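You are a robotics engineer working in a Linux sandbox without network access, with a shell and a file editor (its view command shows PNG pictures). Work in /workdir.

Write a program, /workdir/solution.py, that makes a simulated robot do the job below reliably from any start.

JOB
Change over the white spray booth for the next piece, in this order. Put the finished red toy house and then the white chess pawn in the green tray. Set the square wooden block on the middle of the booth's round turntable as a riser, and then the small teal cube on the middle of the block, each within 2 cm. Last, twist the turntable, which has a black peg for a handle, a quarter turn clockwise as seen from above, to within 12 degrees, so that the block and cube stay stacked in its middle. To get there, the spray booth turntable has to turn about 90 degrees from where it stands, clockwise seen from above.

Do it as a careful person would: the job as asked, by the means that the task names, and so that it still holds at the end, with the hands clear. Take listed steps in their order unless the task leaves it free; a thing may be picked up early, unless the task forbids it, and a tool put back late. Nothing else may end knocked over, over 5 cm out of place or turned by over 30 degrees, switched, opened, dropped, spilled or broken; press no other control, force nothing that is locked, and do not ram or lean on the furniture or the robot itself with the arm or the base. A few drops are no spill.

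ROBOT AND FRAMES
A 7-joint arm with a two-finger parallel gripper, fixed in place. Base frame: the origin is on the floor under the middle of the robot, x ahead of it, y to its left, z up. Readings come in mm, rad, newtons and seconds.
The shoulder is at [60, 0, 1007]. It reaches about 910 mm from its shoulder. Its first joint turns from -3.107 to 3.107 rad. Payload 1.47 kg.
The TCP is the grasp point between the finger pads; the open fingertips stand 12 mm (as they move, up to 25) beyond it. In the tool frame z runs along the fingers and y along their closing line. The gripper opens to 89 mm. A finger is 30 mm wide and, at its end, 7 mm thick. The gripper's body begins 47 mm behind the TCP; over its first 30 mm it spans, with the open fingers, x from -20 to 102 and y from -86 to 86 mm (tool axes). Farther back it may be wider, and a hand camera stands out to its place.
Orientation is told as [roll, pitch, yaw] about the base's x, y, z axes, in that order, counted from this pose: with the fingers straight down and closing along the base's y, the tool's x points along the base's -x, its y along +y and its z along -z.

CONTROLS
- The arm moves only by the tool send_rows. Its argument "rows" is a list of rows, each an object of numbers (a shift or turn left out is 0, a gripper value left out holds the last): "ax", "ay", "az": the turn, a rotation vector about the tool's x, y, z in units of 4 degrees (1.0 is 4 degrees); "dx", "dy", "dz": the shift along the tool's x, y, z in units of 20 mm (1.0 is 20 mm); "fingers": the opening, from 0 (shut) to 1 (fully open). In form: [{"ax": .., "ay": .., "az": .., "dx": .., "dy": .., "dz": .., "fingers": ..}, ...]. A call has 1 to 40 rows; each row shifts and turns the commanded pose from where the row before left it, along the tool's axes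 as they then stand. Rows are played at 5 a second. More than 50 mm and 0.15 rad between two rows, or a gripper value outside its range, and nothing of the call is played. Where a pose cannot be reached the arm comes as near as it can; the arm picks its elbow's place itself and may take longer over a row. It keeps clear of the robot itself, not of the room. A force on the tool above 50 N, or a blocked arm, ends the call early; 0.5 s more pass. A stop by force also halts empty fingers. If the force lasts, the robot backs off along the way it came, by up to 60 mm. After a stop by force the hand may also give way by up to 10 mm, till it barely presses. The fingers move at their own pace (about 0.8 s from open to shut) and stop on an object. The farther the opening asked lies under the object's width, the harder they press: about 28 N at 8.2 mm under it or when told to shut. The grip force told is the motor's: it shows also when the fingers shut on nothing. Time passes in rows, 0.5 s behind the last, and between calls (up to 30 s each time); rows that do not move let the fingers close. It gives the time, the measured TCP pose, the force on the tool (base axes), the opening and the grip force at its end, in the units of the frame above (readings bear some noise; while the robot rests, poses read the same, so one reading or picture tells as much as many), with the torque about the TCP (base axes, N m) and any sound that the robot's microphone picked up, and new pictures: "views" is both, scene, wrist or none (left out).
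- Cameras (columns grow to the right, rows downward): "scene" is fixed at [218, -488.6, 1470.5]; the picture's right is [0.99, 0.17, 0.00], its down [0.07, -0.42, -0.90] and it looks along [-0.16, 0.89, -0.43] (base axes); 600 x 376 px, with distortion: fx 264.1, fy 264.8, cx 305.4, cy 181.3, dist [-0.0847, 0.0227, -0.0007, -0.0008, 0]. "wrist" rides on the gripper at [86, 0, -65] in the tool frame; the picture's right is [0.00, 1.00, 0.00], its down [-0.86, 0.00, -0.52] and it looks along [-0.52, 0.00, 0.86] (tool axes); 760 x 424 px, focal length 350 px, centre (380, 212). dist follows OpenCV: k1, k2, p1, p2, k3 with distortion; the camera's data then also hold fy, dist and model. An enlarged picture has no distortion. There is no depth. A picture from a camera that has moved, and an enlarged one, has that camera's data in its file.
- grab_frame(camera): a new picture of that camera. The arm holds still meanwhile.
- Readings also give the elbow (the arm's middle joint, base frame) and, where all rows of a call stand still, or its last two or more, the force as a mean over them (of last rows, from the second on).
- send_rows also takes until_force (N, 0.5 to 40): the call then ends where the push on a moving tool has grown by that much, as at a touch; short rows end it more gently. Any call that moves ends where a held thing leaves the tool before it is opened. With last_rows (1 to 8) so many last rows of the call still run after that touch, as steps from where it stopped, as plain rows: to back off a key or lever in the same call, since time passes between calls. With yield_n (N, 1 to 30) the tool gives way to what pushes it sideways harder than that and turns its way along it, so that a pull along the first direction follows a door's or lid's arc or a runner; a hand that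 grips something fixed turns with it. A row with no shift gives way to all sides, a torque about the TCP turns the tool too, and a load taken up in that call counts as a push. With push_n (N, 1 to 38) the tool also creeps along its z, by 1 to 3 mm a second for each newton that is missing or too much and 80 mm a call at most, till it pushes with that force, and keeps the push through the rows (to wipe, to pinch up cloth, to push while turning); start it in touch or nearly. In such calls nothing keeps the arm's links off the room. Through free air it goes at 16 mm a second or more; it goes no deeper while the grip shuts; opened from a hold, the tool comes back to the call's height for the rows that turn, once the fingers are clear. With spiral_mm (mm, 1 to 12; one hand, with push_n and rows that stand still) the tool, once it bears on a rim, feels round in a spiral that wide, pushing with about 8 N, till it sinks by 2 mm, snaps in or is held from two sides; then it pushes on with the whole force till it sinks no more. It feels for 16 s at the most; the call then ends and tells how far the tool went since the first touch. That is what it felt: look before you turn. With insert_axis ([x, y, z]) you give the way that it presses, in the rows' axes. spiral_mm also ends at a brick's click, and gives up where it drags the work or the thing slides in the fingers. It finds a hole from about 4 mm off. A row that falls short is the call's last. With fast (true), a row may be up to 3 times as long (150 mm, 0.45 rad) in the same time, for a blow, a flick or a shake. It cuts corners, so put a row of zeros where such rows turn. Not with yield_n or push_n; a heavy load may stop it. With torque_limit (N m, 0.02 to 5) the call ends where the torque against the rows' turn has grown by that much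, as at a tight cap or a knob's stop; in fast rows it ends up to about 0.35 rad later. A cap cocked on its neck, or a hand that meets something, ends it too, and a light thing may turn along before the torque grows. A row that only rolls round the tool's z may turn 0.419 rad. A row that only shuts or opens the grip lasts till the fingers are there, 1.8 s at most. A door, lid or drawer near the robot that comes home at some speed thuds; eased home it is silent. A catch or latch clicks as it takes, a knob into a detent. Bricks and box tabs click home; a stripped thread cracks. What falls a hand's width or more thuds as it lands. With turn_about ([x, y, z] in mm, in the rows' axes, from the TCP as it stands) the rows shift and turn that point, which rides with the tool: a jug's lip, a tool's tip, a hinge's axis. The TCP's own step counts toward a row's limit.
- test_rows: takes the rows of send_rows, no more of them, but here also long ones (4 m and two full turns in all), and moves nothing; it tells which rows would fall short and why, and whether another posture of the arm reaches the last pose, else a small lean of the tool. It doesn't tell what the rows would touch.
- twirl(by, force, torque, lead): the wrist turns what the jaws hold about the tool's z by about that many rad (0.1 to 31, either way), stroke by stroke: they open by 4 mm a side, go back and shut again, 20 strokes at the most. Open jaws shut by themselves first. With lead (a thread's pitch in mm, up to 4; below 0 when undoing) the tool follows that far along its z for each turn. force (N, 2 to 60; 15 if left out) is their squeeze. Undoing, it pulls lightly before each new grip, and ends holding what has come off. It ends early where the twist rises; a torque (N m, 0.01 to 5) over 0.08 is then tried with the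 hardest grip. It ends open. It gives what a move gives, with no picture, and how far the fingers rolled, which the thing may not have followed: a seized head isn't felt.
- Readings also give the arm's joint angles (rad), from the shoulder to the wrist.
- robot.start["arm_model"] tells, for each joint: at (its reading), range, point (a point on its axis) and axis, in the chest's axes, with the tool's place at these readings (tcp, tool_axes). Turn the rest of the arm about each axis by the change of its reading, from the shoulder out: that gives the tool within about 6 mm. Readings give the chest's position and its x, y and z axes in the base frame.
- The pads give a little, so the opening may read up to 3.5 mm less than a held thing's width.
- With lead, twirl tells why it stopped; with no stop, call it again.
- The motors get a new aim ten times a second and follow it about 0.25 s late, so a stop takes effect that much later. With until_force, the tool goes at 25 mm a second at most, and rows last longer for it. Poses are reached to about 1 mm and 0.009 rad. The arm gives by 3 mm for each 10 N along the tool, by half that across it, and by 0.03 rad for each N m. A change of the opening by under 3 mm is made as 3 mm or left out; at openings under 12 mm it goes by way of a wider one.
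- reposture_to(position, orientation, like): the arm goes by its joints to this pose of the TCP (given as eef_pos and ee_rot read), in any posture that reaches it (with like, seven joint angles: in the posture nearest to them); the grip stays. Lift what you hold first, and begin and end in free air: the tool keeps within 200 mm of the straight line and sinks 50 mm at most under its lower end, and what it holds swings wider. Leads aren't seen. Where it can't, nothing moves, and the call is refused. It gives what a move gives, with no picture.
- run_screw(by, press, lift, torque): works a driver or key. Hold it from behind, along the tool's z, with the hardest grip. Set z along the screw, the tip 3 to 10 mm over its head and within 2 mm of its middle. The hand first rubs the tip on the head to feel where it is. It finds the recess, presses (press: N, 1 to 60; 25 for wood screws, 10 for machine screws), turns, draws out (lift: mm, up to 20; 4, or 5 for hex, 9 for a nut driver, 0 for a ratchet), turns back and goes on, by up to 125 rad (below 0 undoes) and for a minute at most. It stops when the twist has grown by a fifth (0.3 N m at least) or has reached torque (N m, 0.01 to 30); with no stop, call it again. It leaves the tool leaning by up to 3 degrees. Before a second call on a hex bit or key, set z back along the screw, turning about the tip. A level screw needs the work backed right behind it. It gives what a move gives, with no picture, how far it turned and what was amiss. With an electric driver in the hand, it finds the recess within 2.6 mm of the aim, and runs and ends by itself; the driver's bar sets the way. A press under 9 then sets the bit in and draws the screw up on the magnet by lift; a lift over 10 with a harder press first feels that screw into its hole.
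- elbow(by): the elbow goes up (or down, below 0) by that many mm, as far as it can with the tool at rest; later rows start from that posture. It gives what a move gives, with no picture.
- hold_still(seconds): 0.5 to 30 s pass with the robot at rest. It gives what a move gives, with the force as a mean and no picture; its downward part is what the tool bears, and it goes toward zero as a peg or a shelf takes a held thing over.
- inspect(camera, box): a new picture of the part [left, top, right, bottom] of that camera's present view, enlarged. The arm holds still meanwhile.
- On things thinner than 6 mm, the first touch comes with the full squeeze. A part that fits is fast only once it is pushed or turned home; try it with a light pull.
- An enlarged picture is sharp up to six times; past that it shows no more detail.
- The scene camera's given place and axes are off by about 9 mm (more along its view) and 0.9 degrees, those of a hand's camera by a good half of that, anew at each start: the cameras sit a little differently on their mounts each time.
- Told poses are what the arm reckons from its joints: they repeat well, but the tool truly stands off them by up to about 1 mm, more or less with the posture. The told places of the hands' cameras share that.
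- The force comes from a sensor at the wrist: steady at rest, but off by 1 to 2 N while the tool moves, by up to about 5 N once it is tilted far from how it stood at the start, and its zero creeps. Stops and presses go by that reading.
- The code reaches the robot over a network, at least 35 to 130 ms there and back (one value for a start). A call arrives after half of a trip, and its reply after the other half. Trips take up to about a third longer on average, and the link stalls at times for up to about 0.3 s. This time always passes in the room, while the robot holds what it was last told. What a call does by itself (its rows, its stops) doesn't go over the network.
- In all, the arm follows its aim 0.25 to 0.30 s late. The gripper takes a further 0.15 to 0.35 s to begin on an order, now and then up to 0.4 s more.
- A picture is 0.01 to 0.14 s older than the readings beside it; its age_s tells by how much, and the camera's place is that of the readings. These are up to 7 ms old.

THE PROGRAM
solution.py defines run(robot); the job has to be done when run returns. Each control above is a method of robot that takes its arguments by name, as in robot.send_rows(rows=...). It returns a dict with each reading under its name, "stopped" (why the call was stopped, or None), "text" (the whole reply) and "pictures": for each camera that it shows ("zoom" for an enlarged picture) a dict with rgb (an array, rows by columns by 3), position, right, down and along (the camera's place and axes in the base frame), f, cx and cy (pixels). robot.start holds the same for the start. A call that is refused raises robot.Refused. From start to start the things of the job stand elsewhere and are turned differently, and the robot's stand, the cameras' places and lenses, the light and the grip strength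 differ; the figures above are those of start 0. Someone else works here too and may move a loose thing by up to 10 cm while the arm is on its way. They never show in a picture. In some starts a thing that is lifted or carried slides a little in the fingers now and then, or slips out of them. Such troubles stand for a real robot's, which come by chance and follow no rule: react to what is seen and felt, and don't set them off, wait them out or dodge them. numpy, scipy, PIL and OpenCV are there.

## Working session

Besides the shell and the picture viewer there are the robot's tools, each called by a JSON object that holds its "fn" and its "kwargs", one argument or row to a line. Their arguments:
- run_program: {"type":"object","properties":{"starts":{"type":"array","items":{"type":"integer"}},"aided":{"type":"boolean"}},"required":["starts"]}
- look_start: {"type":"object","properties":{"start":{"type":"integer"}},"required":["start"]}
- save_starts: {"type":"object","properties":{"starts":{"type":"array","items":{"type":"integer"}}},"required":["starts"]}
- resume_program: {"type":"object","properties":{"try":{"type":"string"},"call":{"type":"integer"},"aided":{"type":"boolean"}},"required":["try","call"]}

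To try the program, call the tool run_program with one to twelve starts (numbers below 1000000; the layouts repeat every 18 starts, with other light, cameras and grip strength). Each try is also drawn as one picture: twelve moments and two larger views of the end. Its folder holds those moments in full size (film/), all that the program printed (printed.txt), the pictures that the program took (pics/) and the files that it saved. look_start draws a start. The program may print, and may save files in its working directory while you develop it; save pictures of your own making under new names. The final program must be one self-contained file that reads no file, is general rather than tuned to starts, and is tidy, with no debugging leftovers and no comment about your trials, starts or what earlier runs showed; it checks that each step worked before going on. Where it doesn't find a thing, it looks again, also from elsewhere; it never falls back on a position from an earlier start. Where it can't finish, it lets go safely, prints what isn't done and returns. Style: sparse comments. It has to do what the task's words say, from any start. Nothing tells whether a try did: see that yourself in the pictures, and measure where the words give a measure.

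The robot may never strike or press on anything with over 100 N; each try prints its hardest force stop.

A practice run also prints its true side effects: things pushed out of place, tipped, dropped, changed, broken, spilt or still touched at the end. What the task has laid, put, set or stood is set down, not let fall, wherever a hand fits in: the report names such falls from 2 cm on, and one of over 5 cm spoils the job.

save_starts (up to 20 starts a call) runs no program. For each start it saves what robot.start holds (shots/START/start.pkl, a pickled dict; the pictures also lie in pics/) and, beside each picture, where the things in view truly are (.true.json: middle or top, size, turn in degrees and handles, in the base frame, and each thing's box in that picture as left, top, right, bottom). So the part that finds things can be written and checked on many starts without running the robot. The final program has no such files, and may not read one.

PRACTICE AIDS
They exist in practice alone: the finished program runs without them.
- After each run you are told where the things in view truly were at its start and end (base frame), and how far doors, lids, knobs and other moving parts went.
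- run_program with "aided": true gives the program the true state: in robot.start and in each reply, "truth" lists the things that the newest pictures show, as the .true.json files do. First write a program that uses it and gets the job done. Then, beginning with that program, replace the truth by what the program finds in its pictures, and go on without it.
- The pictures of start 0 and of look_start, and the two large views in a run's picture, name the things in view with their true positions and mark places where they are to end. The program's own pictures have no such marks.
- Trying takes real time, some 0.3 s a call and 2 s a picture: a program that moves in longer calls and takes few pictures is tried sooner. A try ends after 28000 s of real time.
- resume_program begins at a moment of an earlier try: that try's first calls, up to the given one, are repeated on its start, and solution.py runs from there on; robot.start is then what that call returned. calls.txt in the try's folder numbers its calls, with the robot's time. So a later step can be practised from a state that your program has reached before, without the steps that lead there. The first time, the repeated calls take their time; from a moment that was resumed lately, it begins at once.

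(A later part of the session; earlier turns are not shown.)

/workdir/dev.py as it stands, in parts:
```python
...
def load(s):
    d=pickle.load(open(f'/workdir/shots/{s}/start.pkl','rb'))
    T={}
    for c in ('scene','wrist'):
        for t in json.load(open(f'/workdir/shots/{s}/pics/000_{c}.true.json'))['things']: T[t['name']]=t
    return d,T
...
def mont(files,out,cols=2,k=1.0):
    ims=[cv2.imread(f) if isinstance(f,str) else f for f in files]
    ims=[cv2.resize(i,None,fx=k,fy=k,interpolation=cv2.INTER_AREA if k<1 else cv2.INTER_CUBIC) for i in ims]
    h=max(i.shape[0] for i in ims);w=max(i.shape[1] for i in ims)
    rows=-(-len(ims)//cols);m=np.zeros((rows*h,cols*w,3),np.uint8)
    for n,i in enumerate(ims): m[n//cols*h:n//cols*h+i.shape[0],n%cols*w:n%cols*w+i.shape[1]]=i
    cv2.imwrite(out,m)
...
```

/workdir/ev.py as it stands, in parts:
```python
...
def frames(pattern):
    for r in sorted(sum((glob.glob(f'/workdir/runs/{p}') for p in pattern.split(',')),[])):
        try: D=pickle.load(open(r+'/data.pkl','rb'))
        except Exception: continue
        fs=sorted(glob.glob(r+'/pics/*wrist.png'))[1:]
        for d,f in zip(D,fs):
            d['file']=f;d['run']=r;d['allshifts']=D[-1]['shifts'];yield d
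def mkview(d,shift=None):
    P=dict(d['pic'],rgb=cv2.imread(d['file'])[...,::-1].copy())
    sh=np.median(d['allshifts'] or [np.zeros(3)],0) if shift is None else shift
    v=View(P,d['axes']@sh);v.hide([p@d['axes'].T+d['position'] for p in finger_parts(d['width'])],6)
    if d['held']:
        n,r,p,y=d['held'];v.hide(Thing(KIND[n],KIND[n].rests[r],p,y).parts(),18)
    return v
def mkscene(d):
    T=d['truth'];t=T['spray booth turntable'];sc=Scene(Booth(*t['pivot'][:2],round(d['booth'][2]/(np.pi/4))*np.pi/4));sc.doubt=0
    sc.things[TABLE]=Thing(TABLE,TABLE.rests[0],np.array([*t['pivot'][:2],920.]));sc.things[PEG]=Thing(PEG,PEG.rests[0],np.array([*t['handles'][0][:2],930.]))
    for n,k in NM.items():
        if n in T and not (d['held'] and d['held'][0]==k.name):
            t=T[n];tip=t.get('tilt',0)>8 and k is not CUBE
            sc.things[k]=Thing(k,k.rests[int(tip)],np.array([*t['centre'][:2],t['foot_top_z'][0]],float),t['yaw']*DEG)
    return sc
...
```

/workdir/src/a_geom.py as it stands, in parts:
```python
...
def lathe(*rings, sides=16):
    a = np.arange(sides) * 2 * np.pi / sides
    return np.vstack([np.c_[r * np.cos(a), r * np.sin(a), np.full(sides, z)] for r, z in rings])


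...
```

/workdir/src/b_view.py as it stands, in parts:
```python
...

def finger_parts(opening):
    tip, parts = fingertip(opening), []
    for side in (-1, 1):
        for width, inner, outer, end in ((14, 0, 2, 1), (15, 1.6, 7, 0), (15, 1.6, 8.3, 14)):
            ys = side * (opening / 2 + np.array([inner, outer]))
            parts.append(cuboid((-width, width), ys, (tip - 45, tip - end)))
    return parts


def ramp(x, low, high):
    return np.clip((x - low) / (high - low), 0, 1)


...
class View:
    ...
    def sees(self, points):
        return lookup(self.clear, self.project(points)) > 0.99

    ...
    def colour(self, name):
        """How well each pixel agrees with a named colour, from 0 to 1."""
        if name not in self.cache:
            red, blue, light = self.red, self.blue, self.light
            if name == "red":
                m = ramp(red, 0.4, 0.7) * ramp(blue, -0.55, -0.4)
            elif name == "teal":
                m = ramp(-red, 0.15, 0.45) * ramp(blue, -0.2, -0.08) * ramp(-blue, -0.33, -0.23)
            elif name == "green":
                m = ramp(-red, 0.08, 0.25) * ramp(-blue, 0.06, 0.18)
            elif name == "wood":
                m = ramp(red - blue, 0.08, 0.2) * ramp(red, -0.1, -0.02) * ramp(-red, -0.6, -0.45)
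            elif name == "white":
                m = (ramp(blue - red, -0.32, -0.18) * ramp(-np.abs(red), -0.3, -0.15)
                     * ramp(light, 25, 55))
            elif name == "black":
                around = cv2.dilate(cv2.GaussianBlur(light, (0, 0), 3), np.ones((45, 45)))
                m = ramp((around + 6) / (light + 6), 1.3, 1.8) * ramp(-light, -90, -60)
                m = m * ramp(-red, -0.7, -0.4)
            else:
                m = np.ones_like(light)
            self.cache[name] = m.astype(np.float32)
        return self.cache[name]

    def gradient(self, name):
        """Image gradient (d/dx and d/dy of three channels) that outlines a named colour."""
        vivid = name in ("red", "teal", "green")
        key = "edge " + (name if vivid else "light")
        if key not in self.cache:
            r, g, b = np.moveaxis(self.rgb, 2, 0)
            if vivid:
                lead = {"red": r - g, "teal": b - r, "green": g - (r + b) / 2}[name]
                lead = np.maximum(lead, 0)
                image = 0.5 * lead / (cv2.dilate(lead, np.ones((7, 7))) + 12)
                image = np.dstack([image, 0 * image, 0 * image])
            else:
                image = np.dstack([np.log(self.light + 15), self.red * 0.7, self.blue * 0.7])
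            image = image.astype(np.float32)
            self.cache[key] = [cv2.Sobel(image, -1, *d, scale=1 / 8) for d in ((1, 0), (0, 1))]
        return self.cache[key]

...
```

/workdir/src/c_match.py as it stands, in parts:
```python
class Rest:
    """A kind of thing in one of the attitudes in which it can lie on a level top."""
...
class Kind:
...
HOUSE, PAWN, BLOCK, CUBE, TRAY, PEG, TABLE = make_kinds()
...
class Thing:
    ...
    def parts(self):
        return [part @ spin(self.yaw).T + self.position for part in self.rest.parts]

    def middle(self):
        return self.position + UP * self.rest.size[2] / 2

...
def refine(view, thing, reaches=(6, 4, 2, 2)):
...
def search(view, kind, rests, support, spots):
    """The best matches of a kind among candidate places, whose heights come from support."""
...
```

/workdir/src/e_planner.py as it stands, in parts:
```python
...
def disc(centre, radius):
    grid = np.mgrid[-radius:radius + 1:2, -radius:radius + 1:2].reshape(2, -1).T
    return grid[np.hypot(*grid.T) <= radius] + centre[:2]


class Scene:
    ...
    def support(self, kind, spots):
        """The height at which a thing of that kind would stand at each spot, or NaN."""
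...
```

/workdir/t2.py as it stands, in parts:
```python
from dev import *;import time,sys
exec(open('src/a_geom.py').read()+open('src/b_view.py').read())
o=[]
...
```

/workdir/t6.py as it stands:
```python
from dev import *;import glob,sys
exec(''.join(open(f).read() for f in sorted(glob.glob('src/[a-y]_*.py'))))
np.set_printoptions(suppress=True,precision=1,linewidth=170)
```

```bash
cd /workdir && for s in 1 3; do grep -m1 -A16 "TURN" runs/015_start$s/log.txt | cut -c1-300; echo; done; grep -h "TURN" runs/015*/log.txt
```

```text
TURN -90.0
  go [ -11.  -95. 1021.] h30 t60
   #85 send_rows n=4 {} t=142.7 z=1021.2 w=88.4 F=[0.1, -0.1, 0.6] q=[-0.8, 0.22, -0.06, 1.92, 1.52, 0.52, -1.82] 
  pic14 0.0s peg tray pawn turntable block cube house
   #88 send_rows n=1 {} t=145.4 z=1021.2 w=42.2 F=[0.1, -0.1, 0.1] q=[-0.8, 0.22, -0.06, 1.92, 1.51, 0.52, -1.82] 
   #89 send_rows n=1 {} t=146.2 z=1012.9 w=42.2 F=[-0.1, 0.1, 0.2] q=[-0.8, 0.23, -0.05, 1.93, 1.57, 0.5, -1.87] 
   #90 send_rows n=11 {'until_force': 7} t=149.0 z=959.0 w=42.2 F=[0.1, 0.2, 0.2] q=[-0.81, 0.31, -0.04, 1.94, 1.71, 0.52, -2.04] 
   #91 send_rows n=1 {} t=150.4 z=958.8 w=18.1 F=[-0.6, -0.9, 0.5] q=[-0.81, 0.31, -0.04, 1.94, 1.71, 0.51, -2.05] 
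   #92 send_rows n=35 {} t=157.8 z=959.8 w=18.1 F=[-0.7, 1.5, 1.9] q=[0.24, 1.09, -0.98, 1.1, 2.92, -1.06, -1.59] stopped in row 35: the arm was blocked (forearm on something outside); the commanded pose is now the measured one
   #93 send_rows n=1 {} t=159.2 z=959.8 w=41.4 F=[0.0, -0.6, 0.0] q=[0.25, 1.09, -0.98, 1.1, 2.92, -1.06, -1.59] 
   #94 send_rows n=7 {} t=160.2 z=962.3 w=41.4 F=[0.1, -0.2, -0.1] q=[0.24, 1.08, -0.97, 1.1, 2.9, -1.07, -1.6] stopped in row 3: the arm was blocked (forearm on something outside); the commanded pose is now the measured one
   #95 send_rows n=1 {} t=161.8 z=961.7 w=88.8 F=[-0.1, 0.0, -0.1] q=[0.24, 1.08, -0.97, 1.1, 2.9, -1.07, -1.6] 
  pic15 0.0s peg tray pawn turntable block cube house
FIND peg
  go [-185.   28. 1049.] h-20 t50
   #98 elbow n=0 {'by': 149.00787341005844} t=164.5 z=961.8 w=88.8 F=[0.0, -0.1, -0.2] q=[-0.09, 0.89, -0.19, 1.17, 2.18, -1.25, -1.21] 
   #100 send_rows n=7 {} t=166.5 z=1048.7 w=88.8 F=[-0.7, -0.1, 0.1] q=[0.02, 0.12, -0.11, 1.94, 2.11, -0.87, -1.48] 

TURN -90.4440351634238
  go [  -8.  -96. 1022.] h31 t55
   #92 send_rows n=4 {} t=152.2 z=1022.4 w=88.8 F=[-0.1, 1.7, 0.2] q=[0.72, 0.39, 0.22, 1.72, 1.1, 0.29, -1.38] 
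  pic15 0.0s cube tray house pawn block peg turntable
   #95 send_rows n=1 {} t=154.8 z=1022.5 w=42.0 F=[-0.1, 1.6, 0.0] q=[0.72, 0.39, 0.22, 1.72, 1.1, 0.29, -1.38] 
   #96 send_rows n=1 {} t=155.7 z=1014.4 w=42.0 F=[-0.2, 1.7, 0.0] q=[0.71, 0.4, 0.23, 1.72, 1.13, 0.28, -1.41] 
   #97 send_rows n=11 {'until_force': 7} t=158.5 z=960.4 w=42.0 F=[0.3, 1.5, 0.2] q=[0.64, 0.49, 0.34, 1.72, 1.34, 0.21, -1.68] 
   #98 send_rows n=1 {} t=160.1 z=960.8 w=18.0 F=[-2.0, 3.1, 0.0] q=[0.64, 0.49, 0.34, 1.72, 1.34, 0.21, -1.68] 
   #99 send_rows n=36 {} t=166.6 z=960.3 w=17.6 F=[-2.6, -2.0, 4.4] q=[1.44, 1.19, -0.2, 0.5, 2.35, -1.28, -1.63] 
   #100 send_rows n=1 {} t=168.2 z=960.2 w=41.6 F=[0.1, 0.1, 0.3] q=[1.44, 1.19, -0.2, 0.5, 2.35, -1.28, -1.63] 
   #101 send_rows n=7 {} t=169.8 z=984.9 w=41.6 F=[0.2, 0.5, 0.2] q=[1.4, 1.19, -0.11, 0.42, 2.28, -1.33, -1.68] 
   #102 send_rows n=1 {} t=171.4 z=984.8 w=88.8 F=[0.2, 0.5, 0.3] q=[1.4, 1.19, -0.11, 0.42, 2.28, -1.33, -1.68] 
  pic16 0.0s cube tray house pawn block peg turntable
FIND peg
  go [-182.   -4. 1049.] h-15 t50
   #105 elbow n=0 {'by': 187.74984692773774} t=173.4 z=985.0 w=88.8 F=[0.4, 0.7, 0.5] q=[1.41, 1.15, -0.1, 0.5, 2.27, -1.31, -1.65] 
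   #107 send_rows n=6 {} t=175.3 z=1047.8 w=88.8 F=[0.4, 0.3, 1.0] q=[1.6, 0.32, -0.16, 1.63, 2.24, -0.83, -1.68] 

TURN -90.0
TURN -4.9502722342917735
TURN -4.9502722342917735
TURN -90.0
TURN -90.0
TURN -4.950272234291748
TURN -90.4440351634238
TURN -18.83890767240145
TURN -18.83890767240145
TURN -90.0
TURN -89.36340642403651
```

```bash
cd /workdir && tail -8 /tmp/bash_jobs.1000/94371affa5dc/stdout; cat /tmp/bash_jobs.1000/94371affa5dc/stderr; cat > sh.py <<'EOF'
from dev import *;import sys
R=pickle.load(open('ev.pkl','rb'));o=[]
for k in sys.argv[1:]:
    r=[x for x in R if x['kind']==k]
    o+=[x['bim'] for x in sorted([x for x in r if 'bim' in x],key=lambda x:-x['bad'])[:10]]
    o+=[np.zeros((150,150,3),np.uint8)]*(-len(o)%10)
    o+=[x['gim'] for x in sorted([x for x in r if x['vis']>.99],key=lambda x:x['good'])[:10]]
    o+=[np.zeros((150,150,3),np.uint8)]*(-len(o)%10)
mont(o,'a.png',10)
EOF
python3 sh.py pawn block cube house
```

```text
   #120 elbow n=0 {'by': 89.38518264609297} t=195.8 z=1025.3 w=88.9 F=[0.0, -0.5, -0.1] q=[1.03, 0.7, 0.55, 1.12, 2.08, -1.3, -1.63] 
house     n=39 good pct0/5/25/50 [0.55, 0.66, 0.84, 0.97] bad [0.97, 0.92, 0.87, 0.83, 0.82, 0.81, 0.8, 0.79] err 50/90/100 [1.1 2.2 4.2] partial [ 1.5  6.4 11.1] dt 0.43
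pawn      n=43 good pct0/5/25/50 [0.71, 0.8, 0.91, 0.93] bad [0.66, 0.65, 0.65, 0.63, 0.6, 0.58, 0.58, 0.58] err 50/90/100 [0.8 1.9 6.4] partial [2.5 2.8 2.8] dt 5.29
block     n=42 good pct0/5/25/50 [0.0, 0.01, 0.41, 0.57] bad [0.68, 0.64, 0.63, 0.62, 0.59, 0.58, 0.58, 0.58] err 50/90/100 [ 1.8  6.8 11.7] partial [1.3 3.  3.6] dt 1.54
cube      n=66 good pct0/5/25/50 [0.47, 0.65, 0.69, 0.84] bad [0.72, 0.65, 0.63, 0.59, 0.59, 0.58, 0.53, 0.52] err 50/90/100 [1.8 2.7 3.6] partial [1.4 2.7 3.1] dt 0.22
tray      n=1 good pct0/5/25/50 [0.89, 0.89, 0.89, 0.89] bad [0.66, 0.62, 0.6, 0.57, 0.56, 0.55, 0.51, 0.5] err 50/90/100 [1.4 1.4 1.4] partial [1.5 2.4 2.8] dt 0.66
peg       n=50 good pct0/5/25/50 [0.67, 0.88, 0.96, 1.0] bad [0.85, 0.85, 0.84, 0.63, 0.62, 0.62, 0.58, 0.58] err 50/90/100 [1.8 4.6 6.4] partial [6.  7.5 7.9] dt 0.18
turntable n=3 good pct0/5/25/50 [0.52, 0.53, 0.53, 0.54] bad [0.43, 0.36, 0.36, 0.35, 0.35, 0.35, 0.34, 0.33] err 50/90/100 [3.3 3.4 3.4] partial [1.9 3.2 4.3] dt 0.20

real	10m50.424s
user	21m13.430s
sys	0m6.279s
```

View /workdir/a.png

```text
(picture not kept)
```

```bash
cd /workdir && export OMP_NUM_THREADS=1 OPENBLAS_NUM_THREADS=1 && cat > t8.py <<'EOF'
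import sys;sys.argv=sys.argv[:1]
exec(open('/workdir/ev.py').read().split("if __name__")[0])
fr=[d for d in frames('012*,015*') if d['booth'] and 'spray booth turntable' in d['truth']][::2]
V=[(d,mkview(d),mkscene(d)) for d in fr]
def test(kind,rest,label):
    E=[];S=[]
    for d,v,sc in V:
        t=sc.things.get(kind)
        if t is None or t.rest is not kind.rests[0] or not v.sees(np.vstack(t.parts())).all(): continue
        f=refine(v,Thing(kind,rest,t.position,t.yaw),(8,6,4,2,2))
        if f.score<.3: continue
        ray=(t.middle()-v.position);ray=ray[:2]/-ray[2]
        E.append(np.r_[(f.position-t.position)[:2],ray]);S.append(f.score)
    E=np.array(E);k=(E[:,:2]*E[:,2:]).sum()/(E[:,2:]**2).sum()
    print(label,len(E),'score',np.percentile(S,[0,10,50]).round(2).tolist(),'err',np.percentile(np.hypot(*E[:,:2].T),[50,90,100]),'height too low by %.1f'%k)
for r,h in ((8,35),(9,35),(9,39),(9,42),(8,40),(10,40)): test(PEG,Rest([lathe((r,0),(r,h))],0,shown=[lathe((r,h))]),f'peg {r} {h}')
test(PAWN,PAWN.rests[0],'pawn')
test(PAWN,Rest([lathe((15,0),(15,5)),lathe((11,5),(5.5,30)),lathe((5.5,30),(10,33),(5,36)),lathe((5,36),(8,40),(8,46),(4,50.5))],0),'pawn2')
for k in (HOUSE,CUBE,BLOCK): test(k,k.rests[0],k.name)
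EOF
python3 t8.py; python3 sh.py tray peg turntable
```

```text
peg 8 35 25 score [0.67, 0.89, 1.0] err [1.8 4.6 6. ] height too low by -5.3
peg 9 35 25 score [0.34, 0.74, 0.89] err [2.3 4.9 6.2] height too low by -6.0
peg 9 39 24 score [0.43, 0.59, 0.81] err [3.5 6.  8.5] height too low by -10.2
peg 9 42 22 score [0.35, 0.5, 0.77] err [3.1 6.6 9.9] height too low by -11.8
peg 8 40 22 score [0.67, 0.93, 1.0] err [2.6 5.7 8. ] height too low by -9.9
peg 10 40 20 score [0.32, 0.33, 0.47] err [2.5 6.9 9.2] height too low by -7.7
pawn 11 score [0.72, 0.79, 0.99] err [1.1 2.1 2.2] height too low by -1.4
pawn2 11 score [0.71, 0.8, 0.99] err [1.2 2.1 2.5] height too low by -1.6
house 19 score [0.55, 0.66, 0.95] err [1.4 2.1 2.5] height too low by -2.2
cube 33 score [0.47, 0.67, 0.84] err [1.7 2.7 2.9] height too low by -0.7
block 21 score [0.46, 0.53, 0.68] err [1.  2.3 2.6] height too low by 0.5
```

View /workdir/a.png

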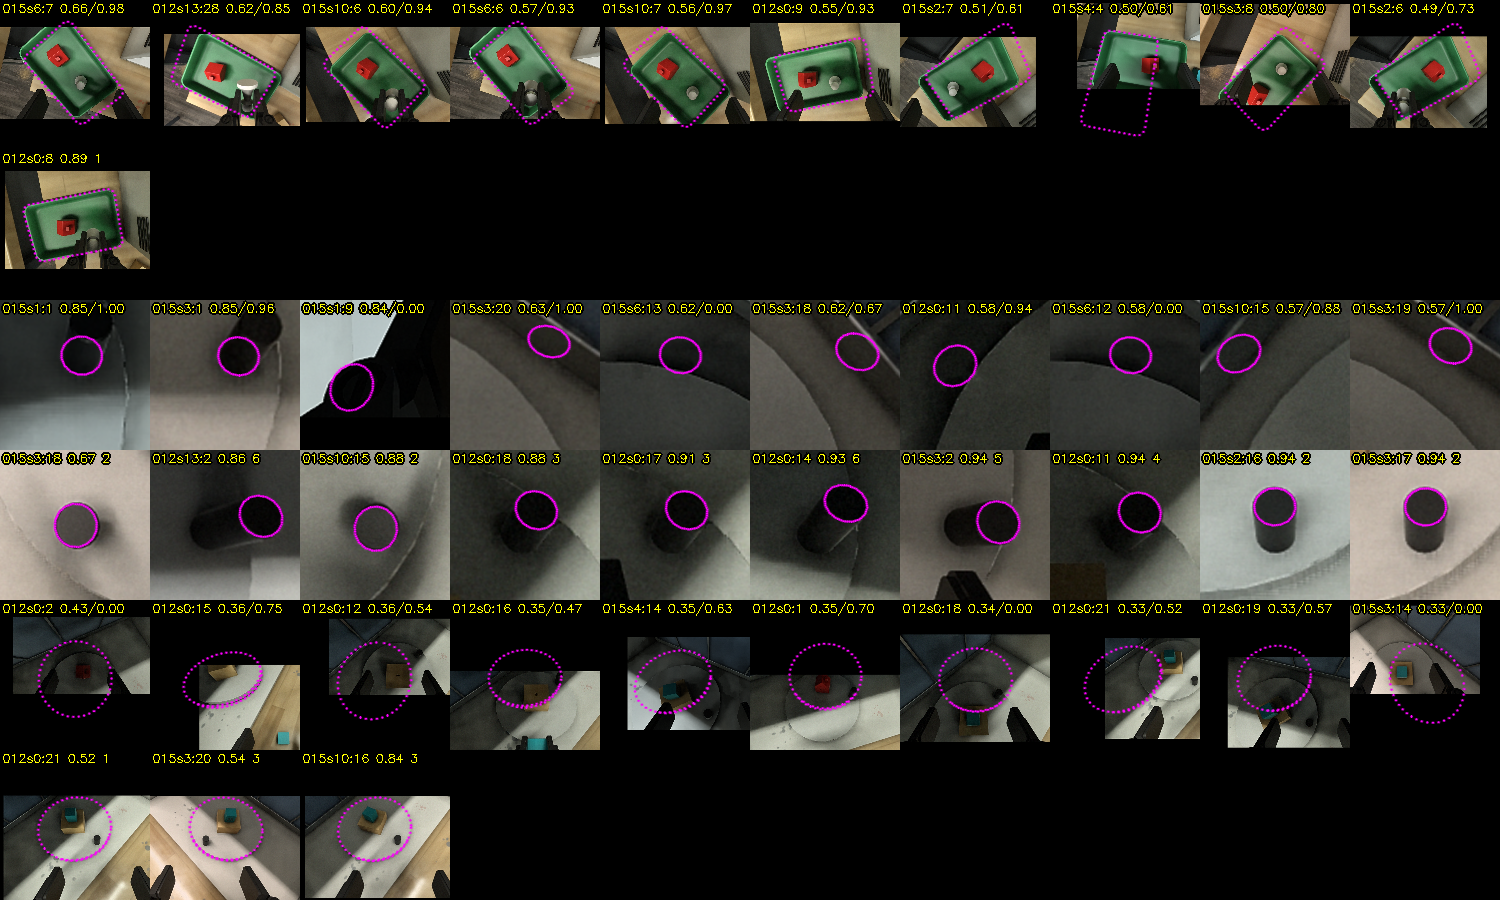

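```bash
cd /workdir && export OMP_NUM_THREADS=1 OPENBLAS_NUM_THREADS=1 && python3 - <<'EOF'
def edit(p,*pairs):
    s=open(p).read()
    for a,b in pairs:
        assert s.count(a)==1,(s.count(a),a); s=s.replace(a,b)
    open(p,'w').write(s)
open('/workdir/ed.py','w').write('''def edit(p,*pairs):
    s=open(p).read()
    for a,b in pairs:
        if isinstance(a,tuple):
            i=s.index(a[0]);j=s.index(a[1],i) if a[1] else len(s);s=s[:i]+b+s[j:];continue
        assert s.count(a)==1,(s.count(a),a); s=s.replace(a,b)
    open(p,'w').write(s)
''')
edit('src/b_view.py',
('''                m = ramp(red - blue, 0.08, 0.2) * ramp(red, -0.1, -0.02) * ramp(-red, -0.6, -0.45)
''','''                m = ramp(red - blue, 0.08, 0.2) * ramp(red, -0.1, -0.02) * ramp(-red, -0.6, -0.45)
                m = np.maximum(m, self.colour("teal"))  # the cube may stand on the block
'''),
('''                image = np.dstack([image, 0 * image, 0 * image])''','''                image = np.dstack([image, LW * np.log(self.light + 15), 0 * image])'''),
('''def finger_parts(opening):''','''LW = 0.0
def finger_parts(opening):'''))
EOF
cat >> t8.py <<'EOF'
EOF
python3 - <<'EOF'
s=open('/workdir/t8.py').read().split("for r,h in")[0]
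exec(s)
def both(kind,label,rad=14):
    G=[];B=[];E=[]
    for d,v,sc in V:
        t=sc.things.get(KIND[kind.name])
        if t is None or not v.sees(np.vstack(t.parts())).all(): continue
        F=search(v,kind,kind.rests[:1],lambda at:sc.support(KIND[kind.name],at),disc(t.position,200))
        g=[f for f in F if np.linalg.norm(f.position-t.position)<7];b=[f for f in F if np.linalg.norm(f.position-t.position)>=7]
        G.append(g[0].score if g else 0);B.append(b[0].score if b else 0)
        if g:E.append(np.linalg.norm((g[0].position-t.position)[:2]))
    G,B=np.array(G),np.array(B);print(label,len(G),'good',np.percentile(G,[0,10,50]).round(2).tolist(),'bad',np.sort(B)[::-1][:4].round(2).tolist(),'margin',(G-B).min().round(2),'err',np.percentile(E,[50,90,100]))
for h in (30,31):
    both(Kind('peg','black',(Rest([lathe((8,0),(8,h))],0,shown=[lathe((8,h))]),)),f'top {h}')
    both(Kind('peg','black',(Rest([lathe((8,0),(8,h))],0),),True),f'full flat {h}')
    both(Kind('peg','black',(Rest([lathe((8,0),(8,h))],0),)),f'full {h}')
both(BLOCK,'block')
for LW in (0,.2,.4,.7):
    for d,v,sc in V: v.cache.clear()
    both(CUBE,f'cube {LW}');both(HOUSE,f'house {LW}')
EOF
```

```text
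top 30 25 good [0.6, 0.87, 0.96] bad [0.69, 0.68, 0.64, 0.64] margin 0.21 err [1.4 2.2 4.1]
full flat 30 25 good [0.53, 0.74, 0.96] bad [0.44, 0.42, 0.4, 0.36] margin 0.48 err [1.4 2.3 4.1]
full 30 25 good [0.31, 0.72, 0.98] bad [0.6, 0.44, 0.44, 0.36] margin 0.29 err [1.5 2.5 4.2]
top 31 25 good [0.66, 0.87, 0.98] bad [0.69, 0.68, 0.63, 0.55] margin 0.27 err [1.4 2.4 3.4]
full flat 31 25 good [0.52, 0.75, 0.96] bad [0.44, 0.38, 0.36, 0.34] margin 0.47 err [1.4 2.6 3.6]
full 31 25 good [0.29, 0.73, 0.99] bad [0.59, 0.43, 0.41, 0.3] margin 0.27 err [1.5 2.6 3.7]
block 21 good [0.79, 0.86, 0.97] bad [0.56, 0.52, 0.52, 0.47] margin 0.3 err [1.  2.3 2.6]
cube 0 33 good [0.47, 0.63, 0.84] bad [0.71, 0.6, 0.45, 0.42] margin 0.15 err [1.7 3.8 4.5]
house 0 19 good [0.55, 0.72, 0.97] bad [0.43, 0.41, 0.4, 0.33] margin 0.14 err [1.  2.  2.8]
cube 0.2 33 good [0.59, 0.71, 0.87] bad [0.7, 0.6, 0.46, 0.44] margin 0.17 err [1.7 2.7 2.9]
house 0.2 19 good [0.73, 0.84, 0.98] bad [0.42, 0.4, 0.35, 0.34] margin 0.53 err [0.9 1.9 2.8]
cube 0.4 33 good [0.64, 0.75, 0.92] bad [0.69, 0.64, 0.59, 0.47] margin 0.22 err [1.6 2.7 2.9]
house 0.4 19 good [0.77, 0.88, 0.99] bad [0.39, 0.36, 0.32, 0.29] margin 0.55 err [0.8 1.9 2.8]
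cube 0.7 33 good [0.72, 0.77, 0.95] bad [0.7, 0.66, 0.59, 0.5] margin 0.25 err [1.6 2.7 2.9]
house 0.7 19 good [0.78, 0.93, 0.98] bad [0.42, 0.33, 0.3, 0.3] margin 0.53 err [0.8 1.8 3.1]
```

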